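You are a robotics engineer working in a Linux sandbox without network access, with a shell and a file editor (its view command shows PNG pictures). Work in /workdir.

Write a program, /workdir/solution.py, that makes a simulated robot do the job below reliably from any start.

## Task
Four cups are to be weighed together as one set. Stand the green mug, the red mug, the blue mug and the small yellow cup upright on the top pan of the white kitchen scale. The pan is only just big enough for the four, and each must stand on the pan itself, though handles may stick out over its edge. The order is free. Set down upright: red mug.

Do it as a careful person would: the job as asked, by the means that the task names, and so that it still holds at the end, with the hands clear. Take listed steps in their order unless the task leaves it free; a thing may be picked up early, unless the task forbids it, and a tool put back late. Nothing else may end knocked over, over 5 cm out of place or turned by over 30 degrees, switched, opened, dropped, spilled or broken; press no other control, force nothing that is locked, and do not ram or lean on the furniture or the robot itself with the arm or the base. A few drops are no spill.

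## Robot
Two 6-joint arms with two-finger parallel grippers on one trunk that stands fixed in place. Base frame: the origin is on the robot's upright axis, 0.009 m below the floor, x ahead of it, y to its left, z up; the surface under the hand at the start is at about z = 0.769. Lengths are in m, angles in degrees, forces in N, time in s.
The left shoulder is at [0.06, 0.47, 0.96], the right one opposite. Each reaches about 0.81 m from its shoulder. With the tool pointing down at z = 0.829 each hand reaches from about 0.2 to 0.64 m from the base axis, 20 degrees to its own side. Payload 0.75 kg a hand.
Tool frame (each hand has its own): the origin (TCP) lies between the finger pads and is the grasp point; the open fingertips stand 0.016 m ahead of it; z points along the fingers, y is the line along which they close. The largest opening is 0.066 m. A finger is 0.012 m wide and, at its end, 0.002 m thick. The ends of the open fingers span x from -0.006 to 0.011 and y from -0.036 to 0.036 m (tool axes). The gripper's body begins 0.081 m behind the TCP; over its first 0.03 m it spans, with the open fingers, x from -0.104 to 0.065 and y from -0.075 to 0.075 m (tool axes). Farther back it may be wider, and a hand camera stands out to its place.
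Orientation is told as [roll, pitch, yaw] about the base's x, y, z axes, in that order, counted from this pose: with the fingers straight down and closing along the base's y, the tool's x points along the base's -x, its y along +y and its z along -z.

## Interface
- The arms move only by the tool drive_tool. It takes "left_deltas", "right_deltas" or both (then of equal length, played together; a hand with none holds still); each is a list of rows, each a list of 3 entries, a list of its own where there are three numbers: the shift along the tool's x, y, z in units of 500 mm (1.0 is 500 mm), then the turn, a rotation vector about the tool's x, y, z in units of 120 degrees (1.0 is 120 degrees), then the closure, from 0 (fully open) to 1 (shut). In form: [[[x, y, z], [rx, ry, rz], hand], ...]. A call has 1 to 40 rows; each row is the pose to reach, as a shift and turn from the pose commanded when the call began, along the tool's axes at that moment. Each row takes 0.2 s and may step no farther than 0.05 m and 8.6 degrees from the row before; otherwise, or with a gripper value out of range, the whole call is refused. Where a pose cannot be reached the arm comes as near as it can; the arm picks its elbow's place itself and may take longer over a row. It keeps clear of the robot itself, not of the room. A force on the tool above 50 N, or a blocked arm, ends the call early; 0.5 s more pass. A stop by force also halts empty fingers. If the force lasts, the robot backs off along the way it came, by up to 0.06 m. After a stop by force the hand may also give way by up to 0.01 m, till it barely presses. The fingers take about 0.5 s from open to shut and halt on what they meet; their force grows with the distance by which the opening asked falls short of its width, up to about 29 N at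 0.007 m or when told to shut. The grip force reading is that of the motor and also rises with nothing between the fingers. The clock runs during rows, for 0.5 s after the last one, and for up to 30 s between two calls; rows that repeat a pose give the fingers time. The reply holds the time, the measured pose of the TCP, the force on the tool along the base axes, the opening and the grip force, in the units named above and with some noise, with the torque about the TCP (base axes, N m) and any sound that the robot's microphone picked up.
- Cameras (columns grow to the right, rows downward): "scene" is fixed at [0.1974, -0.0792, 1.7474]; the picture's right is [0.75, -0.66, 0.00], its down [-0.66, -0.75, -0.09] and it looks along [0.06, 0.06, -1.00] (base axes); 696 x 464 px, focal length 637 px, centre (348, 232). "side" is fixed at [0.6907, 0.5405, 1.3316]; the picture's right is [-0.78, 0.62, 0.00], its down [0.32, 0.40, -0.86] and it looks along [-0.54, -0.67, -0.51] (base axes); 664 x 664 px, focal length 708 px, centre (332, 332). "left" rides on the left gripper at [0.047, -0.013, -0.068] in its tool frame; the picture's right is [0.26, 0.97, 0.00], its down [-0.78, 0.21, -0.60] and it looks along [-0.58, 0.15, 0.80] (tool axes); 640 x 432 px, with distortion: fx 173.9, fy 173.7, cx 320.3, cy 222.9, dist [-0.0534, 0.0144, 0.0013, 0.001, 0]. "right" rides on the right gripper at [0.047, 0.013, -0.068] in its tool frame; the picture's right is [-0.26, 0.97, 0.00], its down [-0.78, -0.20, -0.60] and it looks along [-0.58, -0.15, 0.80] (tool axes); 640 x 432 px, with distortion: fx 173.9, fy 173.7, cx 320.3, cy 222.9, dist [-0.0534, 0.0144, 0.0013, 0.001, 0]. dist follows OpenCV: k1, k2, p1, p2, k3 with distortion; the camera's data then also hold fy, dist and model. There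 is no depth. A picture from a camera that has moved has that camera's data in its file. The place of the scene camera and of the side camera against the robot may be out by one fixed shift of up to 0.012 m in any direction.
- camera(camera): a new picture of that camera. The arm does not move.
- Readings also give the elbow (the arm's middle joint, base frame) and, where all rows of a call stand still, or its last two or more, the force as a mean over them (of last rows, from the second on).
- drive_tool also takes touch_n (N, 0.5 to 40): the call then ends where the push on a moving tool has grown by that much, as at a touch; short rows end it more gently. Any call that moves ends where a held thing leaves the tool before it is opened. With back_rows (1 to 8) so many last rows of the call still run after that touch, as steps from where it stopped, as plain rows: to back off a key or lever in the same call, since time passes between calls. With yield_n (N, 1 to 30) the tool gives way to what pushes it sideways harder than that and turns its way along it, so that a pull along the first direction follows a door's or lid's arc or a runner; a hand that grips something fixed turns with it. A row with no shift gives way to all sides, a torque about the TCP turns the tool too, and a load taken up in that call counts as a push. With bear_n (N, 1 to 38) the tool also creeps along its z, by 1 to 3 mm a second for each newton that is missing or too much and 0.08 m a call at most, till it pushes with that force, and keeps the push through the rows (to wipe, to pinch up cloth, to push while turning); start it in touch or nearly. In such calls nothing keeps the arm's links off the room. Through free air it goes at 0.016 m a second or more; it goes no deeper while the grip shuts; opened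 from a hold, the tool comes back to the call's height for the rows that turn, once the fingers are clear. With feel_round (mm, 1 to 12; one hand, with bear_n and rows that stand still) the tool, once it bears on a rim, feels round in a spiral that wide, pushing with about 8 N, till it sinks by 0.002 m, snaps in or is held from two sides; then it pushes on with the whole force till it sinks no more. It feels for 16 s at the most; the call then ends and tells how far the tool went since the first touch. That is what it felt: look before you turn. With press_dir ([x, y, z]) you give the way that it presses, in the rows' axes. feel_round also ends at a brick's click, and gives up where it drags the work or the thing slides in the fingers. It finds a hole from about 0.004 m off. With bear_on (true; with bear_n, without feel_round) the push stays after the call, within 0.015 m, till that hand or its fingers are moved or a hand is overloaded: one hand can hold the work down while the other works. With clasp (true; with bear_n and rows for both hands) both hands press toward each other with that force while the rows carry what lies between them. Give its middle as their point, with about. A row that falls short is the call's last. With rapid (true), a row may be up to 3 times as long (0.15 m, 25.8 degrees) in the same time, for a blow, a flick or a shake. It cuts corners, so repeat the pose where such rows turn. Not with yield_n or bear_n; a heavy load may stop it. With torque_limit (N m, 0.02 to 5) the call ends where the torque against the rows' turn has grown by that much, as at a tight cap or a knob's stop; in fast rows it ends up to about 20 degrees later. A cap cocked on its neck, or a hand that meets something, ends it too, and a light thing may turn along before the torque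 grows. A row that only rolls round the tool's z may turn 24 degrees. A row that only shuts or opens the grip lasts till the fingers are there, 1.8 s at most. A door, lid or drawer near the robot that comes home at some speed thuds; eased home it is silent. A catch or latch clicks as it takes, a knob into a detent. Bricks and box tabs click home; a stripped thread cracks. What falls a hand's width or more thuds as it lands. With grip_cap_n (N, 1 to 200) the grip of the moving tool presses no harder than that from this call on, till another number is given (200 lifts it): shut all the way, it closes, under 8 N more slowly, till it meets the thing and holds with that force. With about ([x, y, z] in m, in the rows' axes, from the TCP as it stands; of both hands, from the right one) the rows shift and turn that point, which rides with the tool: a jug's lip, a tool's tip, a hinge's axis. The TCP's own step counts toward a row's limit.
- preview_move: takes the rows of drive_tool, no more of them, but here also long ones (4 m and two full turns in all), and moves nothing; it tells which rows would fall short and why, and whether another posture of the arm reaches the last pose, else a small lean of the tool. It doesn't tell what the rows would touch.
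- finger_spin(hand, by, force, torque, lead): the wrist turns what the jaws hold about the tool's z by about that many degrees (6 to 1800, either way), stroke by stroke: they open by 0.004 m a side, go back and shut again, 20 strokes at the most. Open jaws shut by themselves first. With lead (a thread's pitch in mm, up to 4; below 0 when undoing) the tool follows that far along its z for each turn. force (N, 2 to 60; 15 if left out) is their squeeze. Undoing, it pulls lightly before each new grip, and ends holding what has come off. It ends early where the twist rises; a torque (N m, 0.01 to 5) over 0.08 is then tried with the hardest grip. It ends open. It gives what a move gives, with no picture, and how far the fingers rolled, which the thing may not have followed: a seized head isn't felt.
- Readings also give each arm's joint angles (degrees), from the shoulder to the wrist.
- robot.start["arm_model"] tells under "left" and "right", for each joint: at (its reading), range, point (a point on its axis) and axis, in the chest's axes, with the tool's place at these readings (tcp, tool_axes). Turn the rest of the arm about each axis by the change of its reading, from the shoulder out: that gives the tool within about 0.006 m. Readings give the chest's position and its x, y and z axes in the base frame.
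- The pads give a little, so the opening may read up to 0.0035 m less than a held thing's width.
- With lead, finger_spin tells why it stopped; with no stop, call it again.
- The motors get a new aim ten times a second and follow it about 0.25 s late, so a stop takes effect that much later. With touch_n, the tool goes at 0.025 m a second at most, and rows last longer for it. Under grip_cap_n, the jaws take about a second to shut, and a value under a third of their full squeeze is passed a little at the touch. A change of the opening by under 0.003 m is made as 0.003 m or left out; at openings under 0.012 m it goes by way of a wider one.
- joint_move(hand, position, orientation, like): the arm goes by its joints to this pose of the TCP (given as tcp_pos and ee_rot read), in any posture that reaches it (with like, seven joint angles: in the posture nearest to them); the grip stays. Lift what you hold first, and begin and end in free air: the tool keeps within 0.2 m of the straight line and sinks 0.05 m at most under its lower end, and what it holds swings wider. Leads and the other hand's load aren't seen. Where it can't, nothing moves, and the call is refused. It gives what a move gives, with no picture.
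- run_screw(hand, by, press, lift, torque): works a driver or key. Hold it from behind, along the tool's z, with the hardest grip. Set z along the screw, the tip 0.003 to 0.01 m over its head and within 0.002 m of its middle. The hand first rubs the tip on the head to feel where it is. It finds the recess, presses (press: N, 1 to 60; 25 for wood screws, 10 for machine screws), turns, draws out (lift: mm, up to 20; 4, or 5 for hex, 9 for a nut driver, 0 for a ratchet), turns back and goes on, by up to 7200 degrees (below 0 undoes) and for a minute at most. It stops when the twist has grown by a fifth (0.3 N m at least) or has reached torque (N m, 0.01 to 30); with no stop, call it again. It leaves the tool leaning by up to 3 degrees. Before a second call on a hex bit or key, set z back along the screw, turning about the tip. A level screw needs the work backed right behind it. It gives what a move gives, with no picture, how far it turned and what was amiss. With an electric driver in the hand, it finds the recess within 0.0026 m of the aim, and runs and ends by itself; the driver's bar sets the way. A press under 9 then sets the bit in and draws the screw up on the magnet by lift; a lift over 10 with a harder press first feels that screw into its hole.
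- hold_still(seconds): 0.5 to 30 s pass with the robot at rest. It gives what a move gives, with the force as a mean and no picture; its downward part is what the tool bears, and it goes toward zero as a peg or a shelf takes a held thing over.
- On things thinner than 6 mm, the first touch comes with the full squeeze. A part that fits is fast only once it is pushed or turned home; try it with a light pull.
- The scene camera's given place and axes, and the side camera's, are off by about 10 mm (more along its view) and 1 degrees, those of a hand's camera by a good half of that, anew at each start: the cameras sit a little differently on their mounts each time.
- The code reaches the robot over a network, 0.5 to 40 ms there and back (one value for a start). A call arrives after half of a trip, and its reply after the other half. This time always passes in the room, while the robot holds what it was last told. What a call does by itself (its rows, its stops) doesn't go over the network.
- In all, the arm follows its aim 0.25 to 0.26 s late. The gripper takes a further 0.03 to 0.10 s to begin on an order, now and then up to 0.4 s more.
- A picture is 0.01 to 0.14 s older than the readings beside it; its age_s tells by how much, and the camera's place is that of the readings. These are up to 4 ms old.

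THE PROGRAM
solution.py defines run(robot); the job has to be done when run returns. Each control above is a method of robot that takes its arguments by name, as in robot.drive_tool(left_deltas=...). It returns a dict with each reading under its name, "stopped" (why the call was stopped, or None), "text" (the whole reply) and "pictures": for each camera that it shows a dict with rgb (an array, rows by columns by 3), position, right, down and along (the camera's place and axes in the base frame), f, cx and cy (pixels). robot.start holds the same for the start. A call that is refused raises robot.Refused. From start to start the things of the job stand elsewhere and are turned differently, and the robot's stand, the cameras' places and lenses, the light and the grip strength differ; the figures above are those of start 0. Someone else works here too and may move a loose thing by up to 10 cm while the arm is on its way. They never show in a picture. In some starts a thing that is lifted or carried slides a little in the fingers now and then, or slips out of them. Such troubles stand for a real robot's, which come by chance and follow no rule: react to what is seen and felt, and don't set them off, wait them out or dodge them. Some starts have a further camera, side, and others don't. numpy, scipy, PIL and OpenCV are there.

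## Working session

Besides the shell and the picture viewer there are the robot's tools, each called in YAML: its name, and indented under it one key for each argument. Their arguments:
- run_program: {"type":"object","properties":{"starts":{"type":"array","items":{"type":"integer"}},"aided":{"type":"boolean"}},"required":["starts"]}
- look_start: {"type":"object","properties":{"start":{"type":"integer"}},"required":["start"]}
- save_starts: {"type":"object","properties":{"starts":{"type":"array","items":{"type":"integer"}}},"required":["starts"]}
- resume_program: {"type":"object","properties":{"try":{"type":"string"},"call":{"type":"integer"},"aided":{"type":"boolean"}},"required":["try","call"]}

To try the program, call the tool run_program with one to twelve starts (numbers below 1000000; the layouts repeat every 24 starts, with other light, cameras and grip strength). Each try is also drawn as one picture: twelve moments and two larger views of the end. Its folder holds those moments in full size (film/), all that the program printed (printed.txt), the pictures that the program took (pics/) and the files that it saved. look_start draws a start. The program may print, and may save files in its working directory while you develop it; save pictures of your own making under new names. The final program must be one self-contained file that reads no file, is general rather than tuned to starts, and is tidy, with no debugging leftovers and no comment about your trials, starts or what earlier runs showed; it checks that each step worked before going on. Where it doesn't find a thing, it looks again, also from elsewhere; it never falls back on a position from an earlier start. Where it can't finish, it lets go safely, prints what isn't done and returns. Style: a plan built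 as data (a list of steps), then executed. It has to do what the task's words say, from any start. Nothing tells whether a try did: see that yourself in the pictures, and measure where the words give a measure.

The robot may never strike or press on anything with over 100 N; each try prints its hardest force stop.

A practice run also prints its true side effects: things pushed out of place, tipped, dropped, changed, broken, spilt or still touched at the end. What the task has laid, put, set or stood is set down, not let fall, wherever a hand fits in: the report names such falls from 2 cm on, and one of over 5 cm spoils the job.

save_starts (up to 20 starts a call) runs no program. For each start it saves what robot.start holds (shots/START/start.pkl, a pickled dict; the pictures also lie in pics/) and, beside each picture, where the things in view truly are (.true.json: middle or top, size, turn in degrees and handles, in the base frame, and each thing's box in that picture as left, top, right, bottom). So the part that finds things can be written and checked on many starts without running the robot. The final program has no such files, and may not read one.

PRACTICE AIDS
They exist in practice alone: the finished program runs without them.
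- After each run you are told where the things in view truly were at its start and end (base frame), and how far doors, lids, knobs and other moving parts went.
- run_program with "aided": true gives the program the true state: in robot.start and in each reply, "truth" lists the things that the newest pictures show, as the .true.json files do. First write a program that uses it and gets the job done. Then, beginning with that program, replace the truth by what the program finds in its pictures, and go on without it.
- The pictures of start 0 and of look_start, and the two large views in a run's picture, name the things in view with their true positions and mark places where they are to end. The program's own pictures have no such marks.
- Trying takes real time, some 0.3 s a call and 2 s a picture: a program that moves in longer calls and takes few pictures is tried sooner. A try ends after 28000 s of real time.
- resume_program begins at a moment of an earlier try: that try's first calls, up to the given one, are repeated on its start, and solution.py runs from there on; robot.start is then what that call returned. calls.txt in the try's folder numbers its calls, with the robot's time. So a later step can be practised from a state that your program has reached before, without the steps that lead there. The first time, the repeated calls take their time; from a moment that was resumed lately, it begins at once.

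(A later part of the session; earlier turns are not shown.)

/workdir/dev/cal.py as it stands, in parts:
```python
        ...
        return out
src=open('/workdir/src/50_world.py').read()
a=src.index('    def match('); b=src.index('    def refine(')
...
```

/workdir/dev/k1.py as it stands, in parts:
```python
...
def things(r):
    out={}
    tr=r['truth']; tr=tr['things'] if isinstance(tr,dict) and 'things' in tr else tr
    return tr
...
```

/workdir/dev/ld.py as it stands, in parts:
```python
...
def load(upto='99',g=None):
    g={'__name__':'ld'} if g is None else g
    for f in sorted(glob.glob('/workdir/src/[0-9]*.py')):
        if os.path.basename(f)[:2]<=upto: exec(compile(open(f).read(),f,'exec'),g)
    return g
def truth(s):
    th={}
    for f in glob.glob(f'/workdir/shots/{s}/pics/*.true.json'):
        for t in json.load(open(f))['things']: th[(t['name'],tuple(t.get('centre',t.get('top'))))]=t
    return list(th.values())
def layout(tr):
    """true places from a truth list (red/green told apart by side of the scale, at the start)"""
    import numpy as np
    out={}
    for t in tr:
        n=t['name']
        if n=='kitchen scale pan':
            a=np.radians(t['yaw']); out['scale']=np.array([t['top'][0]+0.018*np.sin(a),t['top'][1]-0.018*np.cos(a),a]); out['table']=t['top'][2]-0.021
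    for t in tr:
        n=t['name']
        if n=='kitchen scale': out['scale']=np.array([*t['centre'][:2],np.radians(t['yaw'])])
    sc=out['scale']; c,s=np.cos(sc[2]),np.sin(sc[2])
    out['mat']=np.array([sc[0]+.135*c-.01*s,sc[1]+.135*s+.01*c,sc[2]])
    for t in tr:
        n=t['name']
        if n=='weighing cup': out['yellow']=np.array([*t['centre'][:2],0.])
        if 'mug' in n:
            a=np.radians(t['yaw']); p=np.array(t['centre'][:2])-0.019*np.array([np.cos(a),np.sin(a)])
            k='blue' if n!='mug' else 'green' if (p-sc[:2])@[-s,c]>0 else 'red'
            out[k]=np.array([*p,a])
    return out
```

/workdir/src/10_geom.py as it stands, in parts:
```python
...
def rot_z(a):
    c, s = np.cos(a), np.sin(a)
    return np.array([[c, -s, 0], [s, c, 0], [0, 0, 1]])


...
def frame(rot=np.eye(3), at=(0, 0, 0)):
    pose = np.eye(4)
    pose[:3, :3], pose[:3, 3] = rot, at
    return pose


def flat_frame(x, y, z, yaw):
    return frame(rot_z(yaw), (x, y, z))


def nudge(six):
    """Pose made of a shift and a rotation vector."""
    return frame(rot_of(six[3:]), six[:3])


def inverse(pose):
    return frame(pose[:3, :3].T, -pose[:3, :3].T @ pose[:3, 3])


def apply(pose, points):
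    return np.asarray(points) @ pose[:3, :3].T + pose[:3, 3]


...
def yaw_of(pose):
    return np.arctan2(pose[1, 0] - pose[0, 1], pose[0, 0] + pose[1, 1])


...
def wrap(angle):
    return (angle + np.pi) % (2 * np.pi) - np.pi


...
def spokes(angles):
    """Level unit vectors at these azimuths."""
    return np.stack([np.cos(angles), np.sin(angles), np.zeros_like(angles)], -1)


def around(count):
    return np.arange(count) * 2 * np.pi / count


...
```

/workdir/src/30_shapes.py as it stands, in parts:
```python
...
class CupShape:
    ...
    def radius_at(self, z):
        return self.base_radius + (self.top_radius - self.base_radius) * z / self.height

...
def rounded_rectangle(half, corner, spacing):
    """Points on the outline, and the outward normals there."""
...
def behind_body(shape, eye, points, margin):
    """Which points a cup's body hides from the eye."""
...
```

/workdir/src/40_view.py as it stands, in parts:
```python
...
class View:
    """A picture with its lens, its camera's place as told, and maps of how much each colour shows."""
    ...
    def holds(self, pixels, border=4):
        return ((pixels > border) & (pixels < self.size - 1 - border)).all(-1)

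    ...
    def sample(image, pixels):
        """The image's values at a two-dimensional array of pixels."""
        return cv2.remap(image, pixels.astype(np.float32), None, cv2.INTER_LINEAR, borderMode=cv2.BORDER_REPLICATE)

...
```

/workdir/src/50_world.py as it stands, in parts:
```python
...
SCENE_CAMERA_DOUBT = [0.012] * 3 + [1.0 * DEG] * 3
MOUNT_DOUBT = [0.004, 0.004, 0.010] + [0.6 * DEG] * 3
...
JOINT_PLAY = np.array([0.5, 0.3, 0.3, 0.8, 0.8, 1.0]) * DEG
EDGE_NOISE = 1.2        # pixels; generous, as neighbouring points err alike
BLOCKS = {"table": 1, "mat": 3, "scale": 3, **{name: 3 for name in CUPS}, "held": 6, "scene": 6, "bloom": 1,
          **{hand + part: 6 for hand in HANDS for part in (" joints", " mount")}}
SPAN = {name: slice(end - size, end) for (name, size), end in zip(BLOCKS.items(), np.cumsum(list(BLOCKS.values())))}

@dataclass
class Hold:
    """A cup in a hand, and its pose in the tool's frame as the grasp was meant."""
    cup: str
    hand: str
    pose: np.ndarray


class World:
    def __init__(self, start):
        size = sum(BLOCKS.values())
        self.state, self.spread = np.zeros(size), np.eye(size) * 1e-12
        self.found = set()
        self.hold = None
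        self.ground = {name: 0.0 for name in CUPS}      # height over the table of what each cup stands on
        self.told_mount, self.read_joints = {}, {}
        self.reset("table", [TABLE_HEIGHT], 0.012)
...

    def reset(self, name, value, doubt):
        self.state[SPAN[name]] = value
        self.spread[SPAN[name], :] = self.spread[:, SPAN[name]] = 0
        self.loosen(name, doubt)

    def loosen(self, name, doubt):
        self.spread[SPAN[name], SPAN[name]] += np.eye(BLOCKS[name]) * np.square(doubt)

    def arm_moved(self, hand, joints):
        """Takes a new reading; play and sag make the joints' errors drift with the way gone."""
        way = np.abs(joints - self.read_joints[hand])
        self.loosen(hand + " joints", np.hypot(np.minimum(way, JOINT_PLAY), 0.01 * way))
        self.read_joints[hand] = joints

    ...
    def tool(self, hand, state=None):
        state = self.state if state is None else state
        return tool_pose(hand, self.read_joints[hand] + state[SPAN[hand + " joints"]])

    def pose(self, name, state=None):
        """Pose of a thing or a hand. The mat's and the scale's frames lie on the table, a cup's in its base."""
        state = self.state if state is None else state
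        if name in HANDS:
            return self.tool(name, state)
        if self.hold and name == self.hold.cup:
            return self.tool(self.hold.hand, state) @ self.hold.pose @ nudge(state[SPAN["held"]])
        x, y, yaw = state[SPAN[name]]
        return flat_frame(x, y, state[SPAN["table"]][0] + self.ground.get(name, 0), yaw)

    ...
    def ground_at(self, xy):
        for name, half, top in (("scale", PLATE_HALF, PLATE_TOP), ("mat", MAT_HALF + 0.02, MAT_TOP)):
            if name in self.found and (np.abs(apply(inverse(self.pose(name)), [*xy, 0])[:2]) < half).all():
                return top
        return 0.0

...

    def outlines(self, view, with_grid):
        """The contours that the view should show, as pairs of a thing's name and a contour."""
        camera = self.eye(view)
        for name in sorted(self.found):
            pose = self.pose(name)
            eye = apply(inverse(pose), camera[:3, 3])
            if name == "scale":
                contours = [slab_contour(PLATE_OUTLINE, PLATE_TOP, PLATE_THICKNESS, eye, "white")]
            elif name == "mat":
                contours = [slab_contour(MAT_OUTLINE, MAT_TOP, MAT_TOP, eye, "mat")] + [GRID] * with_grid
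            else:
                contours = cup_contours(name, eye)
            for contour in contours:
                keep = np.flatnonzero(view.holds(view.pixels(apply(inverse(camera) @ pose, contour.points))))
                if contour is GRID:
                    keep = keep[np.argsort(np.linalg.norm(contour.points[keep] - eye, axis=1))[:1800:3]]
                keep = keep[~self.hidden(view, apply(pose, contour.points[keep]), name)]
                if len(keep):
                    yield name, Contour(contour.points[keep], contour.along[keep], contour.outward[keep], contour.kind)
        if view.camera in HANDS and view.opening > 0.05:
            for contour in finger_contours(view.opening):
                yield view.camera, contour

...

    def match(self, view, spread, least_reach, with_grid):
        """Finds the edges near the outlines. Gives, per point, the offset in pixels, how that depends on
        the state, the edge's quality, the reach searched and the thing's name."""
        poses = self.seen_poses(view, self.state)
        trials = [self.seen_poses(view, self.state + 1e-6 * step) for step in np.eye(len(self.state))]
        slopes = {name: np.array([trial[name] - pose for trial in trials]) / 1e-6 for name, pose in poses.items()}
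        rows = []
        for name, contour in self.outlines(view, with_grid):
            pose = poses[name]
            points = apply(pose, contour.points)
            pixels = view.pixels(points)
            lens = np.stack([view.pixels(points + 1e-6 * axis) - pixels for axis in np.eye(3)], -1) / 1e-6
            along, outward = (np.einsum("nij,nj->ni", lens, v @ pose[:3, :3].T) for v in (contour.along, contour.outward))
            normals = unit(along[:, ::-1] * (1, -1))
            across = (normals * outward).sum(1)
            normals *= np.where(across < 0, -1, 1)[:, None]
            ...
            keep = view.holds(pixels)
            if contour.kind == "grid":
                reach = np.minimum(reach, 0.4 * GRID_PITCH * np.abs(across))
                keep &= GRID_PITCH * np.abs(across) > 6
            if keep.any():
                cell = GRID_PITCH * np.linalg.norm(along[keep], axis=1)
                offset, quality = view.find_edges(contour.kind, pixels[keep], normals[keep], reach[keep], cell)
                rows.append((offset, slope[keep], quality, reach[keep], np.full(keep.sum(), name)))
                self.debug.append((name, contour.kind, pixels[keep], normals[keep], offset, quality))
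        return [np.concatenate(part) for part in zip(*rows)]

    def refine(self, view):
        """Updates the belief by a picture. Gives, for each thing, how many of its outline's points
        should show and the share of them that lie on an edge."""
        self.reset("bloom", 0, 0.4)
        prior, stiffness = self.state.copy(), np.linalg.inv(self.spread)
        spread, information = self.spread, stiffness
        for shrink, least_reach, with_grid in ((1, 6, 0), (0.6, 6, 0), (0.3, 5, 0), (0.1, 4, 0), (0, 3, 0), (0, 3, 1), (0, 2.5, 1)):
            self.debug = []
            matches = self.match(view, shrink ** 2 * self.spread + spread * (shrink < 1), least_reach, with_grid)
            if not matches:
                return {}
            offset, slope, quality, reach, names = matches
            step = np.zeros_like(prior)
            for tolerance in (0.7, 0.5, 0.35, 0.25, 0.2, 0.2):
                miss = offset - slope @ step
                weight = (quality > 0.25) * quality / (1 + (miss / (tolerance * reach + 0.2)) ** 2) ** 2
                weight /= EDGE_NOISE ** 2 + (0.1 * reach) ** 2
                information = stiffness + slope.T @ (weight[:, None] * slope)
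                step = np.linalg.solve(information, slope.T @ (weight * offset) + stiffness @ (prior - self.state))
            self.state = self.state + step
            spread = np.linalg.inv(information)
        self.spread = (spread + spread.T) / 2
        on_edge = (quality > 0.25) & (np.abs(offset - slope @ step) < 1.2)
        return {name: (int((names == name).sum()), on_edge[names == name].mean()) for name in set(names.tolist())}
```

View /workdir/dev/p.png

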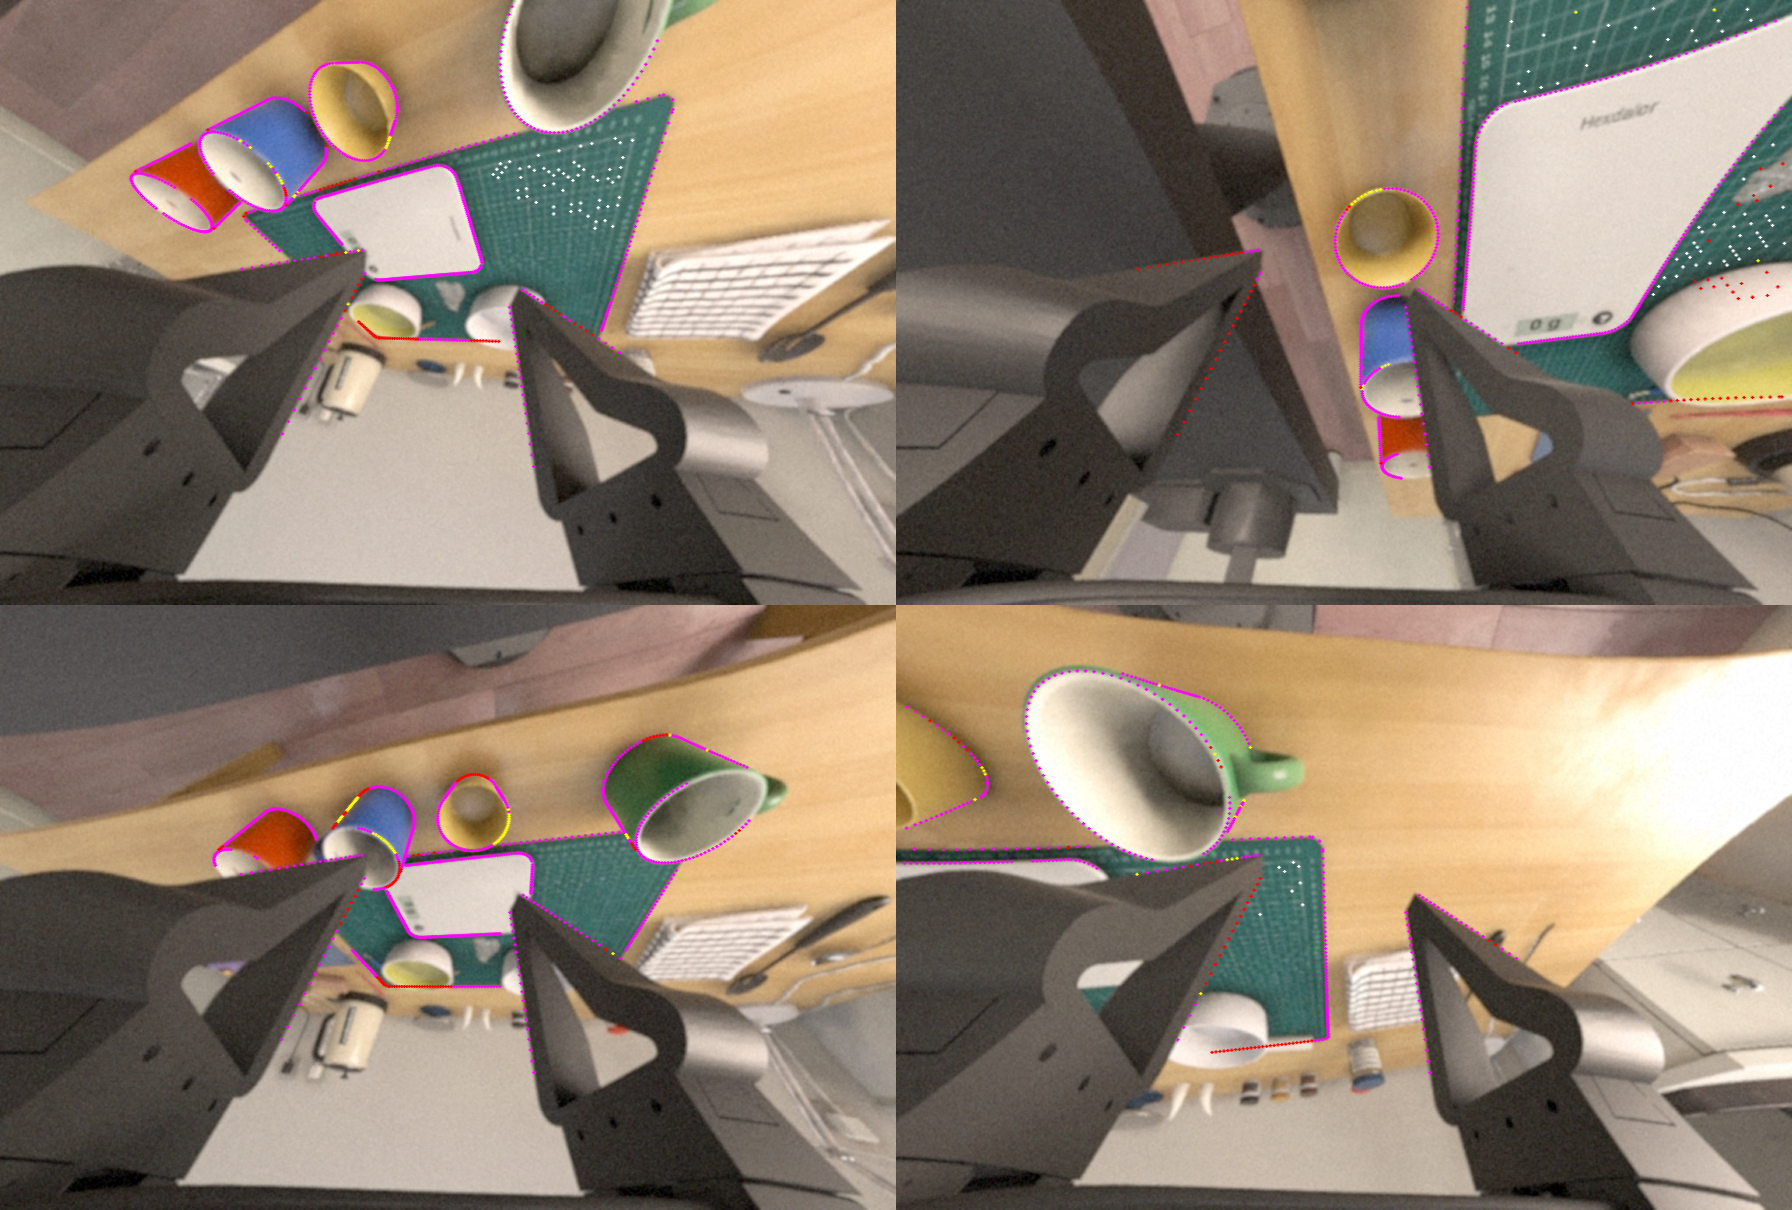

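```bash
cd /workdir; export OMP_NUM_THREADS=1; sed -i 's/0.019\*np.array/0.018*np.array/' dev/ld.py; python3 - <<'E'
s=open('src/50_world.py').read()
s=s.replace("""            return self.tool(self.hold.hand, state) @ self.hold.pose @ nudge(state[SPAN["held"]])""","""            return self.tool(self.hold.hand, state) @ nudge(state[SPAN["held"]]) @ self.hold.pose""")
s=s.replace("def outlines(self, view, with_grid):","def outlines(self, view, names, with_grid):")
s=s.replace("        for name in sorted(self.found):\n            pose","        for name in sorted(names):\n            pose")
s=s.replace("def match(self, view, spread, least_reach, with_grid):","def match(self, view, names, spread, least_reach, with_grid):")
s=s.replace("in self.outlines(view, with_grid):","in self.outlines(view, names, with_grid):")
a=s.index('    def refine(')
s=s[:a]+'''    def refine(self, view, names, first_step=0):
        """Updates the belief by the outlines of these things. Gives the support of each in the picture."""
        self.reset("bloom", 0, 0.4)
        prior, stiffness = self.state, np.linalg.inv(self.spread)
        self.state, spread = prior + first_step, 0 * self.spread
        for share, least_reach, with_grid in FIT_ROUNDS:
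            self.debug = []
            matches = self.match(view, names, share ** 2 * self.spread + spread, least_reach, with_grid)
            if not matches:
                self.state = prior
                return {}
            offset, slope, quality, reach, owners = matches
            step = np.zeros_like(prior)
            for tolerance in (0.7, 0.5, 0.35, 0.25, 0.2, 0.2):
                miss = offset - slope @ step
                weight = (quality > 0.25) * quality / (1 + (miss / (tolerance * reach + 0.2)) ** 2) ** 2
                weight /= EDGE_NOISE ** 2 + (0.1 * reach) ** 2
                information = stiffness + slope.T @ (weight[:, None] * slope)
                step = np.linalg.solve(information, slope.T @ (weight * offset) + stiffness @ (prior - self.state))
            self.state = self.state + step
            spread = np.linalg.inv(information)
        self.spread = (spread + spread.T) / 2
        on_edge = (quality > 0.25) & (np.abs(offset - slope @ step) < 1.6)
        return {name: Support(int((owners == name).sum()), int(on_edge[owners == name].sum()))
                for name in set(owners.tolist())}
'''
s=s.replace('''BLOCKS = {''','''# Rounds of a fit: the share of the prior doubt still searched, the least reach in pixels, whether the grid counts.
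FIT_ROUNDS = ((1, 6, False), (0.6, 6, False), (0.3, 5, False), (0.1, 4, False), (0, 3, False), (0, 3, True), (0, 3, True))
BLOCKS = {''')
s=s.replace('''class World:''','''@dataclass
class Support:
    """How many points of a thing's outline a picture should show, and how many of them lie on an edge."""
    expected: int = 0
    matched: int = 0

    @property
    def confirms(self):
        return self.matched >= max(25, 0.5 * self.expected)

    @property
    def contradicts(self):
        return self.expected >= 15 and self.matched < 0.5 * self.expected


class World:''')
s=s.replace('''    def reset(self, name, value, doubt):''','''    def save(self):
        return self.state.copy(), self.spread.copy(), set(self.found), dict(self.ground)

    def restore(self, saved):
        self.state, self.spread, self.found, self.ground = (part.copy() for part in saved)

    def reset(self, name, value, doubt):''')
open('src/50_world.py','w').write(s)
E
cat > src/60_find.py <<'E'
# ----------------------------------------------------------------------------------------------
# Finding things whose place is not known, or no longer
# ----------------------------------------------------------------------------------------------

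SURE_FIND = 0.5         # least score of a find
SEARCH_RADIUS = 0.6     # around the point that a camera looks at


class Overhead:
    """A colour map of a view, redrawn as seen from straight above for things at one height."""

    def __init__(self, world, view, kind, height, cell):
        self.kind, self.cell = kind, cell
        camera = world.eye(view)
        self.eye = camera[:3, 3] - height * UP
        drop = self.eye[2] / max(-camera[2, 2], 0.7)
        radius = min(SEARCH_RADIUS, 0.1 + 1.5 * self.eye[2])
        self.corner = camera[:2, 3] + drop * camera[:2, 2] - radius
        steps = np.arange(0, 2 * radius, cell)
        self.places = self.corner + np.stack(np.meshgrid(steps, steps), -1)
        pixels = view.pixels(apply(inverse(camera), np.dstack([self.places, np.full(self.places.shape[:2], height)])))
        self.image = np.where(view.holds(pixels, 1), view.sample(view.maps[kind], pixels), np.float32(np.nan))

    def drop(self, points, normals, gap):
        """How clearly (0 to 1) the map drops across an outline at these points."""
        inside, outside = (View.sample(self.image, (points + side * gap * normals - self.corner) / self.cell)
                           for side in (-1, 1))
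        return np.nan_to_num(np.clip((inside - outside) / CLEAR_DROP[self.kind], 0, 1))


def peaks(scores, count):
    """Indices of the highest local maxima of an array."""
    tops = np.argwhere(scores >= cv2.dilate(scores, np.ones((9, 9), np.uint8)))
    return [tuple(top) for top in tops[np.argsort(-scores[tuple(tops.T)])[:count]]]


def shown(world, view, kind, points):
    """How clearly (0 to 1) a colour shows at a two-dimensional array of points in the base frame."""
    pixels = view.pixels(apply(inverse(world.eye(view)), points))
    return np.clip(view.sample(view.maps[kind], pixels) / CLEAR_DROP[kind], 0, 1) * view.holds(pixels, 1)


def find_handle(world, view, name, base):
    """The azimuth of the handle of a mug that stands at this point, and how clearly it shows."""
    eye = world.eye(view)[:3, 3] - base
    yaws = around(120)
    turns = np.array([rot_z(yaw) for yaw in yaws])
    bar, left, right = (np.einsum("kij,nj->kni", turns, HANDLE + [0, y, 0]) for y in (0, 0.011, -0.011))
    free = ~behind_body(MUG, eye, (eye + 3 * (bar - eye)).reshape(-1, 3), 0.003).reshape(bar.shape[:2])
    middle, left, right = (shown(world, view, name, base + points) for points in (bar, left, right))
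    scores = ((middle - 0.4 * (left + right) - 0.1) * free).sum(1) / np.maximum(free.sum(1), 5)
    scores = (np.roll(scores, 1) + 2 * scores + np.roll(scores, -1)) / 4
    return yaws[np.argmax(scores)], scores.max()


def wall_colour(world, view, name, base):
    """How clearly the colour shows on the side that a mug at this point turns to the camera."""
    eye = world.eye(view)[:3, 3] - base
    radial = spokes(np.arctan2(eye[1], eye[0]) + np.linspace(-0.8, 0.8, 9))
    wall = np.array([base + MUG.radius_at(z) * radial + z * UP for z in (0.03, 0.05, 0.07)])
    return shown(world, view, name, wall).mean()


def find_cup(world, view, name, ground):
    """The best place for a cup on ground of this height, as score and [x, y, yaw]."""
    shape, level = CUPS[name], world["table"][0] + ground
    rims = Overhead(world, view, "white" if shape.is_mug else name, level + shape.height, 0.002)
    places = rims.places
    shrink = shape.height / (max(rims.eye[2], 0.02) + shape.height)
    to_foot, foot_radius = shrink * (rims.eye[:2] - places), (1 - shrink) * shape.base_radius
    scores = np.zeros(places.shape[:2], np.float32)
    for normal in spokes(around(24))[:, :2]:
        outline = places + (GLAZE_EDGE[0] if shape.is_mug else shape.top_radius) * normal
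        if not shape.is_mug:
            foot_shows = (to_foot @ normal + foot_radius > shape.top_radius)[..., None]
            outline = np.where(foot_shows, places + to_foot + foot_radius * normal, outline)
        scores += rims.drop(outline, normal, 0.003) / 24
    finds = []
    for peak in peaks(scores, 8):
        base, score, yaw = np.append(places[peak], level), scores[peak], 0.0
        if shape.is_mug:
            yaw, handle = find_handle(world, view, name, base)
            score *= min(1, 0.6 * wall_colour(world, view, name, base) + 2 * max(handle, 0))
        finds.append((score, [*base[:2], yaw]))
    return max(finds)


def find_slab(world, view, name):
    """The best place for the scale or the mat, as score and [x, y, yaw]."""
    kind, top, half, corner, gap = (("white", PLATE_TOP, PLATE_HALF, PLATE_CORNER, 0.007) if name == "scale"
                                    else ("mat", MAT_TOP, MAT_HALF, MAT_CORNER, 0.014))
    plan = Overhead(world, view, kind, world["table"][0] + top, 0.003)
    places = plan.places[::3, ::3]
    points, normals = rounded_rectangle(half, corner, half[0] / 2.5)
    finds = []
    for yaw in np.arange(0, np.pi, 3 * DEG):
        turn = rot_z(yaw)[:2]
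        scores = np.mean([plan.drop(places + turn @ p, turn @ n, gap) for p, n in zip(points, normals)], 0)
        peak = np.unravel_index(np.argmax(scores), scores.shape)
        finds.append((scores[peak], [*places[peak], yaw]))
    return max(finds)


def face_scale(world, view):
    """Turns the scale's frame so that the end with the display and the button lies toward its -y."""
    strip = np.array([[(x, y, PLATE_TOP) for x in np.arange(-0.04, 0.07, 0.002)] for y in np.arange(-0.098, -0.075, 0.002)])
    marks = []
    for end in (strip, strip * (-1, -1, 1)):
        pixels = view.pixels(apply(inverse(world.eye(view)) @ world.pose("scale"), end))
        level = view.sample(view.maps["dark"], pixels)
        marks.append(np.clip(level - np.percentile(level, 20), 0, 0.3).mean())
    if marks[1] > marks[0]:
        world["scale"][2] += np.pi


def search(world, view, name):
    """Looks for a thing all over the view; a good find becomes the belief, with room to be refined."""
    if name in CUPS:
        score, place = find_cup(world, view, name, 0.0)
        ground = world.ground_at(place[:2])
        if ground > MAT_TOP:
            score, place = find_cup(world, view, name, ground)
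    else:
        score, place = find_slab(world, view, name)
    if score < (0.3 if name == "mat" else SURE_FIND):
        return False
    if name in CUPS:
        world.ground[name] = world.ground_at(place[:2])
    elif name in world.found:
        place[2] = world[name][2] + wrap(2 * (place[2] - world[name][2])) / 2
    world.reset(name, place, [0.02, 0.02, 3 * DEG])
    world.found.add(name)
    return True
E
cat > dev/a15.py <<'E'
import sys; sys.path.insert(0,'/workdir/dev')
from ld import *; load('60',globals()); from viz import *
np.set_printoptions(linewidth=200,precision=2,suppress=True)
cam=sys.argv[1]
for s in range(int(sys.argv[2]),int(sys.argv[3])):
    st=pickle.load(open(f'/workdir/shots/{s}/start.pkl','rb')); L=layout(truth(s)); t=time.time()
    W=World(st); v=View(cam,st['pictures'][cam]); out=[]
    for k in ['scale','mat',*CUPS]:
        sc,p=find_cup(W,v,k,0.) if k in CUPS else find_slab(W,v,k)
        d=np.hypot(*(np.array(p[:2])-L[k][:2]))*1e3; a=wrap(p[2]-L[k][2])/DEG if k in CUPS else wrap(2*(p[2]-L[k][2]))/2/DEG
        out.append(f"{k[0]} {sc:.2f} {d:3.0f} {a:4.0f}{'*' if (d>50)==(sc>.5) else ' '}")
    print(s,' | '.join(out),round(time.time()-t,1))
E
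(python3 dev/a15.py scene 0 20 > dev/o1.txt & python3 dev/a15.py scene 20 40 > dev/o2.txt; wait); cat dev/o1.txt dev/o2.txt
```

```text
0 s 0.98  10    1  | m 0.22 178   46  | g 0.48  11    4* | r 0.19  13  178* | b 0.86  10    1  | y 1.00  13    0  3.8
1 s 1.00  17    1  | m 0.68   9   -2  | g 0.88  17   -2  | r 0.73  19   -2  | b 0.58  19   -2  | y 1.00  19    0  3.8
2 s 0.89  28   -1  | m 0.46  12   -1* | g 0.58  16   -1  | r 0.75  20    2  | b 0.59  16    1  | y 1.00  12    0  3.7
3 s 0.83  30    0  | m 0.63  27    0  | g 0.70  26    0  | r 0.64  32    3  | b 0.75  31    2  | y 1.00  30    0  3.7
4 s 0.96  12    2  | m 0.72  15   -1  | g 0.76   9    0  | r 0.96  15    4  | b 0.75  11    2  | y 1.00  14    0  3.7
5 s 0.99   9    1  | m 0.68   6    1  | g 0.93  13   -2  | r 0.98   9    2  | b 0.78   8    1  | y 0.90  13    0  3.6
6 s 0.95  10    4  | m 0.37  91  -89  | g 0.64   7   -2  | r 0.95   9    4  | b 0.66   9    4  | y 1.00   6    0  3.7
7 s 1.00   3   -2  | m 0.43   4    1* | g 0.95   9   -2  | r 0.89   5   -2  | b 0.78   6   -2  | y 1.00   5    0  3.6
8 s 0.96  13   -1  | m 0.57  16   -1  | g 0.73   9   -1  | r 0.87  14   -4  | b 0.54  12   -1  | y 1.00  11    0  3.7
9 s 0.96   5    1  | m 0.52  13    1  | g 0.63   7   -2  | r 0.70   8    1  | b 0.70 140  179* | y 1.00   8    0  3.7
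10 s 0.98  19   -2  | m 0.50  14    1  | g 0.41  11 -101* | r 0.81  18    0  | b 0.50  15    4  | y 1.00  15    0  3.9
11 s 0.94  11    2  | m 0.66  19   -1  | g 0.53  10   -4  | r 0.62   7    2  | b 0.00 548   26  | y 1.00  13    0  3.7
12 s 0.79  19    0  | m 0.68  18    0  | g 0.60  17    0  | r 0.76  16    0  | b 0.67  16    0  | y 1.00  17    0  3.8
13 s 0.88  13   -1  | m 0.46  18   -1* | g 0.71  13    2  | r 0.67  16   -1  | b 0.28  13   -1* | y 0.99  15    0  3.8
14 s 1.00  16    0  | m 0.44  21    3* | g 0.58  10    0  | r 0.63  13    0  | b 0.48   7    6* | y 1.00  11    0  3.7
15 s 1.00  13    1  | m 0.50  21    1* | g 0.65  12    0  | r 0.54  12   -2  | b 0.72  11   -2  | y 1.00  15    0  3.7
16 s 0.85   8    3  | m 0.58  11    0  | g 0.63  11    0  | r 0.00 823  -55  | b 0.00 608  126  | y 1.00   9    0  3.7
17 s 0.94  17    0  | m 0.47  11    0* | g 0.79   9   -3  | r 0.98  14    3  | b 0.79  10    3  | y 0.84  11    0  3.7
18 s 0.85  10    1  | m 0.43  22    1* | g 0.38 142  -71  | r 0.88  15    1  | b 0.66  14    1  | y 0.97  15    0  3.7
19 s 0.96  13   -1  | m 0.38   8   -1* | g 0.82  10   -1  | r 1.00  13   -1  | b 0.76  13   -1  | y 1.00   9    0  3.9
20 s 0.95  15    1  | m 0.64  26    1  | g 0.89  15    1  | r 0.87  22    1  | b 0.95  20    1  | y 0.97  16    0  3.7
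21 s 1.00  11   -1  | m 0.39   8   -1* | g 0.56   3   -1  | r 0.84   9   -1  | b 0.53   8    0  | y 1.00   7    0  3.7
22 s 1.00  11    0  | m 0.29  15    0* | g 0.77  10    2  | r 0.83   7    0  | b 0.83 143 -165* | y 1.00   9    0  3.6
23 s 1.00  14   -2  | m 0.37  20    1* | g 0.75   6   -2  | r 0.96  14    3  | b 0.75  13    1  | y 1.00  10    0  3.6
24 s 0.85  39    1  | m 0.34  24    1* | g 0.58  27   -2  | r 0.69  39    1  | b 0.49  37    1* | y 1.00  31    0  3.8
25 s 1.00   6    1  | m 0.61  14    1  | g 0.99   9    1  | r 0.98   7   -2  | b 0.88   7   -2  | y 1.00  10    0  3.7
26 s 0.86  22   -1  | m 0.43  17   -1* | g 0.57  23   -1  | r 0.74  16    2  | b 0.50  15    4* | y 1.00  21    0  3.6
27 s 0.94  20   -3  | m 0.38  26    0* | g 0.91  19    0  | r 0.88  14    0  | b 0.80  13   -1  | y 1.00  17    0  3.7
28 s 0.99   9    2  | m 0.33 198  -31  | g 0.66   1    0  | r 0.97   9    1  | b 0.59   5    2  | y 0.99   4    0  3.8
29 s 1.00   9    1  | m 0.61  25    1  | g 0.60   7   -2  | r 0.86   9   -1  | b 0.71   8    1  | y 0.99   5    0  3.7
30 s 1.00   5    1  | m 0.54 177    1* | g 0.69   3   -2  | r 0.64   5    1  | b 0.57   5    1  | y 1.00   4    0  3.8
31 s 1.00  14    1  | m 0.85  22   -2  | g 0.22 414  130  | r 0.56  14   -2  | b 0.00 308   88  | y 1.00  21    0  3.7
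32 s 0.91  22   -1  | m 0.70  30   -1  | g 0.36 397  146  | r 0.00 705  125  | b 0.00 620  122  | y 0.77  16    0  3.9
33 s 1.00  12    1  | m 0.49   7    1* | g 0.80   9   -2  | r 0.90   8    1  | b 0.75 129  179* | y 1.00   8    0  3.8
34 s 1.00   7    1  | m 0.50  11    1* | g 0.82  10    4  | r 0.98   6    6  | b 0.18   8   10* | y 1.00   9    0  3.5
35 s 1.00   7   -1  | m 0.84   7   -1  | g 0.61  16   -1  | r 0.75   9   -1  | b 0.05 563  -55  | y 1.00  13    0  3.7
36 s 0.90  22    0  | m 0.35 204    9  | g 0.05 302   18  | r 0.55  14    3  | b 0.34  20    0* | y 1.00  17    0  3.8
37 s 1.00   8    2  | m 0.41  12   -1* | g 0.85   9   -4  | r 0.72  10    2  | b 0.80   9    2  | y 1.00   5    0  3.7
38 s 0.99  17    0  | m 0.39  19    0* | g 0.74  16    0  | r 0.92  14    0  | b 0.73  13    0  | y 1.00  16    0  3.9
39 s 1.00  24   -2  | m 0.47  23    1* | g 0.99  18    0  | r 1.00  22    1  | b 0.98  19    1  | y 1.00  21    0  3.9
```

```bash
cd /workdir; export OMP_NUM_THREADS=1; cat > src/60_find.py <<'E'
# ----------------------------------------------------------------------------------------------
# Finding things whose place is not known, or no longer
# ----------------------------------------------------------------------------------------------

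SURE_FIND = {"mat": 0.25, "scale": 0.45, **{name: 0.5 for name in CUPS}}     # least score of a find
SEARCH_RADIUS = 0.6                                                          # around the point looked at


class Overhead:
    """A colour map of a view, redrawn as seen from straight above for things at one height."""

    def __init__(self, world, view, kind, height, cell):
        self.cell, self.clear_drop = cell, min(CLEAR_DROP[kind], 0.35)
        camera = world.eye(view)
        self.eye = camera[:3, 3] - height * UP
        radius = np.clip(0.1 + 1.5 * self.eye[2], 0.1, SEARCH_RADIUS)
        self.corner = camera[:2, 3] + self.eye[2] / max(-camera[2, 2], 0.7) * camera[:2, 2] - radius
        steps = np.arange(0, 2 * radius, cell)
        self.places = self.corner + np.stack(np.meshgrid(steps, steps), -1)
        pixels = view.pixels(apply(inverse(camera), np.dstack([self.places, np.full(self.places.shape[:2], height)])))
        self.image = np.where(view.holds(pixels, 1), view.sample(view.maps[kind], pixels), np.float32(np.nan))

    def level(self, points):
        return View.sample(self.image, (points - self.corner) / self.cell) / self.clear_drop

    def drop(self, inside, outside):
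        """How clearly (0 to 1) the map drops from these points to those."""
        return np.nan_to_num(np.clip(self.level(inside) - self.level(outside), 0, 1))


def peaks(scores, count):
    """Indices of the highest local maxima of an array."""
    tops = np.argwhere(scores >= cv2.dilate(scores, np.ones((9, 9), np.uint8)))
    return [tuple(top) for top in tops[np.argsort(-scores[tuple(tops.T)])[:count]]]


def shown(world, view, kind, points):
    """How clearly (0 to 1) a colour shows at a two-dimensional array of points in the base frame."""
    pixels = view.pixels(apply(inverse(world.eye(view)), points))
    return np.clip(view.sample(view.maps[kind], pixels) / CLEAR_DROP[kind], 0, 1) * view.holds(pixels, 1)


def find_handle(world, view, name, base):
    """The azimuth of the handle of a mug that stands at this point, and how clearly (0 to 1) it shows."""
    eye = world.eye(view)[:3, 3] - base
    yaws = around(120)
    turns = np.array([rot_z(yaw) for yaw in yaws])
    bars = [np.einsum("kij,nj->kni", turns, HANDLE + [0, y, 0]) for y in (0, 0.011, -0.011)]
    free = ~behind_body(MUG, eye, (eye + 3 * (bars[0] - eye)).reshape(-1, 3), 0.003).reshape(len(yaws), -1)
    middle, left, right = (shown(world, view, name, base + bar) for bar in bars)
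    scores = ((1.5 * middle - 0.4 * (left + right) - 0.5) * free).sum(1) / np.maximum(free.sum(1), 4)
    scores = (np.roll(scores, 1) + 2 * scores + np.roll(scores, -1)) / 4
    return yaws[np.argmax(scores)], max(scores.max(), 0)


def wall_colour(world, view, name, base):
    """How clearly (0 to 1) a colour shows on the side that a mug at this point turns to the camera."""
    eye = world.eye(view)[:3, 3] - base
    radial = spokes(np.arctan2(eye[1], eye[0]) + np.linspace(-1, 1, 11))
    wall = np.array([base + (MUG.radius_at(z) + 0.001) * radial + z * UP for z in (0.02, 0.05, 0.08)])
    return shown(world, view, name, wall).max(0).mean()


def find_rims(world, view, shape, kind, level):
    """The likeliest places of a round vessel that stands at this height, as pairs of score and base point."""
    plan = Overhead(world, view, kind, level + shape.height, 0.0022)
    places = plan.places
    shrink = shape.height / (max(plan.eye[2], 0.02) + shape.height)
    to_foot, foot_radius = shrink * (plan.eye[:2] - places), (1 - shrink) * shape.base_radius
    scores = np.zeros(places.shape[:2], np.float32)
    for normal in spokes(around(20))[:, :2]:
        outline = places + (shape.top_radius - shape.wall / 2) * normal
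        if kind != "white":
            foot_shows = (to_foot @ normal + foot_radius > shape.top_radius)[..., None]
            outline = np.where(foot_shows, places + to_foot + foot_radius * normal, outline)
        scores += plan.drop(outline - 0.002 * normal, outline + 0.003 * normal) / 20
    return [(scores[peak], np.append(places[peak], level)) for peak in peaks(scores, 8)]


def find_cup(world, view, name, ground):
    """The best place for a cup on ground of this height, as score and [x, y, yaw]."""
    shape, finds = CUPS[name], []
    for score, base in find_rims(world, view, shape, "white" if shape.is_mug else name, world["table"][0] + ground):
        yaw = 0.0
        if shape.is_mug:
            handles = {mug: find_handle(world, view, mug, base) for mug in CUPS if CUPS[mug].is_mug}
            colours = {mug: wall_colour(world, view, mug, base) + handles[mug][1] for mug in handles}
            score *= min(1, colours[name] / 0.6) * (colours[name] == max(colours.values()))
            yaw = handles[name][0]
        finds.append((score, [*base[:2], yaw]))
    return max(finds)


def find_slab(world, view, name):
    """The best place for the scale or the mat, as score and [x, y, yaw]."""
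    kind, top, half, corner, gap = (("white", PLATE_TOP, PLATE_HALF, PLATE_CORNER, 0.007) if name == "scale"
                                    else ("mat", MAT_TOP, MAT_HALF, MAT_CORNER, 0.014))
    plan = Overhead(world, view, kind, world["table"][0] + top, 0.003)
    places = plan.places[::3, ::3]
    points, normals = rounded_rectangle(half, corner, half[0] / 2.5)
    finds = []
    for yaw in np.arange(0, np.pi, 3 * DEG):
        turn, scores = rot_z(yaw)[:2], 0
        for point, normal in zip(points, normals):
            inside, outside = (places + turn @ (point + side * gap * normal) for side in (-1, 1))
            scores = scores + plan.drop(inside, outside) / len(points)
            if name == "mat":
                scores = scores - (plan.level(outside) > 0.5) / len(points)
        peak = np.unravel_index(np.argmax(scores), scores.shape)
        finds.append((scores[peak], [*places[peak], yaw]))
    return max(finds)


def face_scale(world, view):
    """Turns the scale's frame so that the end with the display and the button lies toward its -y."""
    strip = np.array([[(x, y, PLATE_TOP) for x in np.arange(-0.04, 0.07, 0.002)] for y in np.arange(-0.098, -0.075, 0.002)])
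    marks = []
    for end in (strip, strip * (-1, -1, 1)):
        pixels = view.pixels(apply(inverse(world.eye(view)) @ world.pose("scale"), end))
        level = view.sample(view.maps["dark"], pixels)
        level = level - np.percentile(level, 10)
        marks.append(np.clip(level, 0, 0.3).mean() * (np.mean(level > 0.6) < 0.15))
    if marks[1] > marks[0]:
        world["scale"][2] += np.pi


def search(world, view, name):
    """Looks for a thing all over the view; a good find becomes the belief, with room to be refined."""
    if name in CUPS:
        score, place = find_cup(world, view, name, 0.0)
        if world.ground_at(place[:2]) == PLATE_TOP:
            score, place = find_cup(world, view, name, PLATE_TOP)
    else:
        score, place = find_slab(world, view, name)
    if score < SURE_FIND[name]:
        return False
    if name in CUPS:
        world.ground[name] = world.ground_at(place[:2])
    elif name in world.found:
        place[2] = world[name][2] + wrap(2 * (place[2] - world[name][2])) / 2
    world.reset(name, place, [0.015, 0.015, 3 * DEG])
    world.found.add(name)
    return True


def best_fit(world, view):
    """Fits all known things to the view, from several first guesses if need be. Gives their support."""
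    before, fits = world.save(), []
    guesses = np.random.default_rng(0).standard_normal((5, len(world.state))) @ np.linalg.cholesky(world.spread).T
    for guess in [0, *guesses]:
        world.restore(before)
        support = world.refine(view, world.found, guess)
        fits.append((sum(part.matched for part in support.values()), world.save(), support))
        if not any(part.contradicts for part in support.values()):
            break
    _, belief, support = max(fits, key=lambda fit: fit[0])
    world.restore(belief)
    return support


def recover_sight(world, view, name):
    """Tries to find a thing again, first near its place and then anywhere. Leaves the belief if that fails."""
    before, held = world.save(), world.holds(name)
    if name in world.found:
        world.loosen(*(("held", SLIDE_DOUBT) if held else (name, NUDGE_DOUBT)))
        if world.refine(view, {name}).get(name, Support()).confirms:
            return True
        world.restore(before)
    if not held and search(world, view, name) and world.refine(view, {name}).get(name, Support()).confirms:
        if name == "scale" and name not in before[2]:
            face_scale(world, view)
        return True
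    world.restore(before)
    return False


def take_in(world, view):
    """Updates the belief by a picture. Gives the things that it confirms and those that are not where believed."""
    world.let_time_pass()
    before = world.save()
    support = best_fit(world, view)
    suspects = [name for name in THINGS if name not in world.found or support.get(name, Support()).contradicts]
    if world.found & set(suspects):
        world.restore(before)
        support = world.refine(view, world.found - set(suspects))
    confirmed = {name for name in THINGS if support.get(name, Support()).confirms}
    confirmed |= {name for name in suspects if recover_sight(world, view, name)}
    if view.camera not in HANDS:
        for name in confirmed & set(CUPS):
            if CUPS[name].is_mug and not world.holds(name):
                yaw, clarity = find_handle(world, view, name, world.pose(name)[:3, 3])
                if clarity > 0.3:
                    world[name][2] = yaw
    return confirmed, set(suspects) - confirmed
E
python3 - <<'E'
s=open('/workdir/src/50_world.py').read()
s=s.replace('''EDGE_NOISE =''','''NUDGE_DOUBT = [0.008, 0.008, 3 * DEG]
GRIP_DOUBT = np.array([0.002, 0.001, 0.002, 3 * DEG, 3 * DEG, 4 * DEG])     # how a cup settles in the fingers
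SLIDE_DOUBT = np.array([0.006, 0.002, 0.008, 8 * DEG, 10 * DEG, 8 * DEG])
THINGS = ("scale", "mat", *CUPS)
EDGE_NOISE =''')
s=s.replace('''    def arm_moved(self''','''    def let_time_pass(self):
        """Between two pictures anything may have shifted a hair."""
        for name in self.found:
            self.loosen(name, [0.0003, 0.0003, 0.1 * DEG] if name in CUPS else [0.0001, 0.0001, 0.02 * DEG])
        self.loosen("scene", 0.01 * np.array(SCENE_CAMERA_DOUBT))
        for hand in HANDS:
            self.loosen(hand + " mount", 0.03 * np.array(MOUNT_DOUBT))
            self.loosen(hand + " joints", 0.1 * JOINT_PLAY)
        if self.hold:
            self.loosen("held", 0.4 * GRIP_DOUBT)

    def holds(self, name):
        return self.hold is not None and self.hold.cup == name

    def take_hold(self, cup, hand):
        self.hold = Hold(cup, hand, inverse(self.tool(hand)) @ self.pose(cup))
        self.reset("held", 0, GRIP_DOUBT)

    def let_go(self, doubt):
        cup, pose = self.hold.cup, self.pose(self.hold.cup)
        self.hold, self.ground[cup] = None, self.ground_at(pose[:2, 3])
        self.reset(cup, [*pose[:2, 3], yaw_of(pose)], [doubt, doubt, 3 * DEG])

    def arm_moved(self''')
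s=s.replace("if self.hold and name == self.hold.cup:","if self.holds(name):")
s=s.replace("            self.debug = []\n","            self.debug = []  #DBG\n").replace("offset, quality))\n        return [np.con","offset, quality))  #DBG\n        return [np.con")
s=s.replace("for name in sorted(names):\n            pose","for name in sorted(names):\n            pose")
open('/workdir/src/50_world.py','w').write(s)
E
cat > dev/a16.py <<'E'
import sys; sys.path.insert(0,'/workdir/dev')
from ld import *; load('60',globals()); from viz import *
np.set_printoptions(linewidth=200,precision=2,suppress=True)
cams=sys.argv[1].split(',')
for s in range(int(sys.argv[2]),int(sys.argv[3])):
    st=pickle.load(open(f'/workdir/shots/{s}/start.pkl','rb')); L=layout(truth(s)); t=time.time()
    W=World(st); out=[]; C=[]
    for cam in cams:
        c,bad=take_in(W,View(cam,st['pictures'][cam])); C.append(''.join(sorted(k[0] for k in c))+'/'+''.join(sorted(k[0] for k in bad)))
    A=flat_frame(*L['scale'][:2],0,L['scale'][2])@inverse(W.pose('scale'))
    for k in THINGS:
        if k not in W.found: out.append(f'{k[0]}   --    '); continue
        p=A@W.pose(k) if k!='scale' else W.pose(k)
        d=np.hypot(*(p[:2,3]-L[k][:2]))*1e3; a=wrap(yaw_of(p)-L[k][2])/DEG if k!='mat' else wrap(2*(yaw_of(p)-L[k][2]))/2/DEG
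        if k=='yellow': a=0
        out.append(f"{k[0]} {d:3.0f} {a:4.0f}{'*' if d>(40 if k=='scale' else 8) or abs(a)>10 else ' '}")
    print(s,'|'.join(out),*C,round(time.time()-t,1),flush=True)
E
(python3 dev/a16.py scene 0 20 > dev/o1.txt 2>&1 & python3 dev/a16.py scene 20 40 > dev/o2.txt 2>&1; wait); cat dev/o1.txt dev/o2.txt; python3 -c "
import pickle; st=pickle.load(open('shots/0/start.pkl','rb')); m=st['arm_model']
for h in ('left','right'): print(h,[ (j['range']) for j in (m[h]['joints'] if isinstance(m[h],dict) else m[h])])"
```

```text
0 s   6   -0 |m   --    |g   --    |r   1  175*|b   1    1 |y   2    0  brsy/gm 4.1
1 s  14   -1 |m   0    0 |g   1    2 |r   0   -1 |b   0   -1 |y   2    0  bgmrsy/ 4.3
2 s  25   -1 |m   1    0 |g   --    |r   1    3 |b   1    2 |y   3    0  bmrsy/g 4.2
3 s  24    1 |m   0    0 |g   2   -1 |r   2    2 |b   2    1 |y   2    0  bgmrsy/ 4.1
4 s  13    1 |m   1   -0 |g   2    2 |r   3    3 |b   2    1 |y   2    0  bgmrsy/ 4.1
5 s  13    0 |m   0    0 |g   2   -2 |r   3    2 |b   2    4 |y   2    0  bgmrsy/ 4.1
6 s  14    1 |m 106  -90*|g   2   -3 |r   2    3 |b   1    3 |y   3    0  bgmrsy/ 4.1
7 s   2   -1 |m   0   -0 |g   2   -1 |r   2   -1 |b   1   -1 |y   1    0  bgmrsy/ 4.2
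8 s  10  179*|m 271   -0*|g 539  177*|r 539  180*|b 342 -177*|y 415    0* bgmrsy/ 4.2
9 s   6   -0 |m   0   -0 |g   0   -2 |r   1    1 |b   1    2 |y   1    0  bgmrsy/ 4.0
10 s   9   -0 |m   1   -0 |g   1 -104*|r   0    0 |b   --    |y   3    0  gmrsy/b 4.1
11 s  10    0 |m   1   -0 |g   --    |r   1    2 |b   --    |y   4    0  mrsy/bg 4.2
12 s  18 -180*|m 271   -0*|g 595  180*|r   --    |b   --    |y 378    0* gmsy/br 4.1
13 s  10   -1 |m   0   -0 |g   2    3 |r   2   -0 |b   --    |y   2    0  gmrsy/b 4.1
14 s   9    1 |m   0   -0 |g   1   -1 |r   2   -1 |b   1    2 |y   1    0  bgmrsy/ 4.2
15 s  13    0 |m   1   -0 |g   --    |r   --    |b   1   -2 |y   3    0  bmsy/gr 4.2
16 s  10  180*|m 271    0*|g 537 -180*|r   --    |b   --    |y 340    0* gmsy/br 4.2
17 s  15    0 |m   1    0 |g   0   -3 |r   2    3 |b   2    3 |y   1    0  bgmrsy/ 4.2
18 s   4    1 |m   0   -0 |g   --    |r   2    0 |b   1    3 |y   2    0  bmrsy/g 4.2
19 s   6   -1 |m   1   -0 |g   0   -0 |r   2   -0 |b   1   -0 |y   2    0  bgmrsy/ 4.2
20 s  17    1 |m   1    0 |g   4    0 |r   2    3 |b   --    |y   4    0  gmrsy/b 4.3
21 s   6   -0 |m   1   -0 |g   1    2 |r   2   -1 |b   --    |y   3    0  gmrsy/b 4.3
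22 s   7   -0 |m   0    0 |g   2    2 |r   3    0 |b   1    0 |y   3    0  bgmrsy/ 4.4
23 s  20    0 |m   0    0 |g   3   -2 |r   2    3 |b   2    1 |y   2    0  bgmrsy/ 4.2
24 s  27   -0 |m   --    |g   2   -2 |r   1    1 |b   1    1 |y   2    0  bgrsy/m 4.2
25 s   7    0 |m   1   -0 |g   1    1 |r   1    1 |b   1    1 |y   3    0  bgmrsy/ 4.1
26 s  12  179*|m 271    0*|g 522  180*|r 539 -177*|b 377 -178*|y 341    0* bgmrsy/ 4.4
27 s  15   -1 |m   0    0 |g   2   -2 |r   2    1 |b   2   -0 |y   1    0  bgmrsy/ 4.2
28 s   3    2 |m   1   -0 |g   1    1 |r   2   -1 |b   1    0 |y   1    0  bgmrsy/ 4.3
29 s  13    1 |m   1   -0 |g   2   -0 |r   3    1 |b   2    3 |y   2    0  bgmrsy/ 4.3
30 s   4   -1 |m   1   -0 |g   1   -1 |r   1    2 |b   1    2 |y   1    0  bgmrsy/ 4.1
31 s  14   -0 |m   1   -0 |g   --    |r   3    1 |b   1    1 |y   5    0  bmrsy/g 4.2
32 s  16  179*|m 272    0*|g   --    |r   --    |b   --    |y 416    0* msy/bgr 4.1
33 s   1   -0 |m   0    0 |g   0   -2 |r   1    1 |b   1    2 |y   1    0  bgmrsy/ 4.3
34 s   7    0 |m   0    0 |g   1    4 |r   0    6 |b   0   13*|y   2    0  bgmrsy/ 4.3
35 s   8   -1 |m   1   -0 |g   1    0 |r   --    |b   --    |y   2    0  gmsy/br 4.2
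36 s  19   -0 |m   --    |g   --    |r   --    |b   --    |y   3    0  sy/bgmr 4.1
37 s  13    0 |m   1   -0 |g   2   -1 |r   1    2 |b   1    2 |y   1    0  bgmrsy/ 4.2
38 s  10    0 |m   1   -0 |g   1   -3 |r   2   -0 |b   2   -0 |y   1    0  bgmrsy/ 4.3
39 s  15    1 |m   0   -0 |g   1   -1 |r   1    0 |b   1    0 |y   1    0  bgmrsy/ 4.2Traceback (most recent call last):
  File "<string>", line 3, in <module>
    for h in ('left','right'): print(h,[ (j['range']) for j in (m[h]['joints'] if isinstance(m[h],dict) else m[h])])
                                                                ~~~~^^^^^^^^^^
KeyError: 'joints'
```

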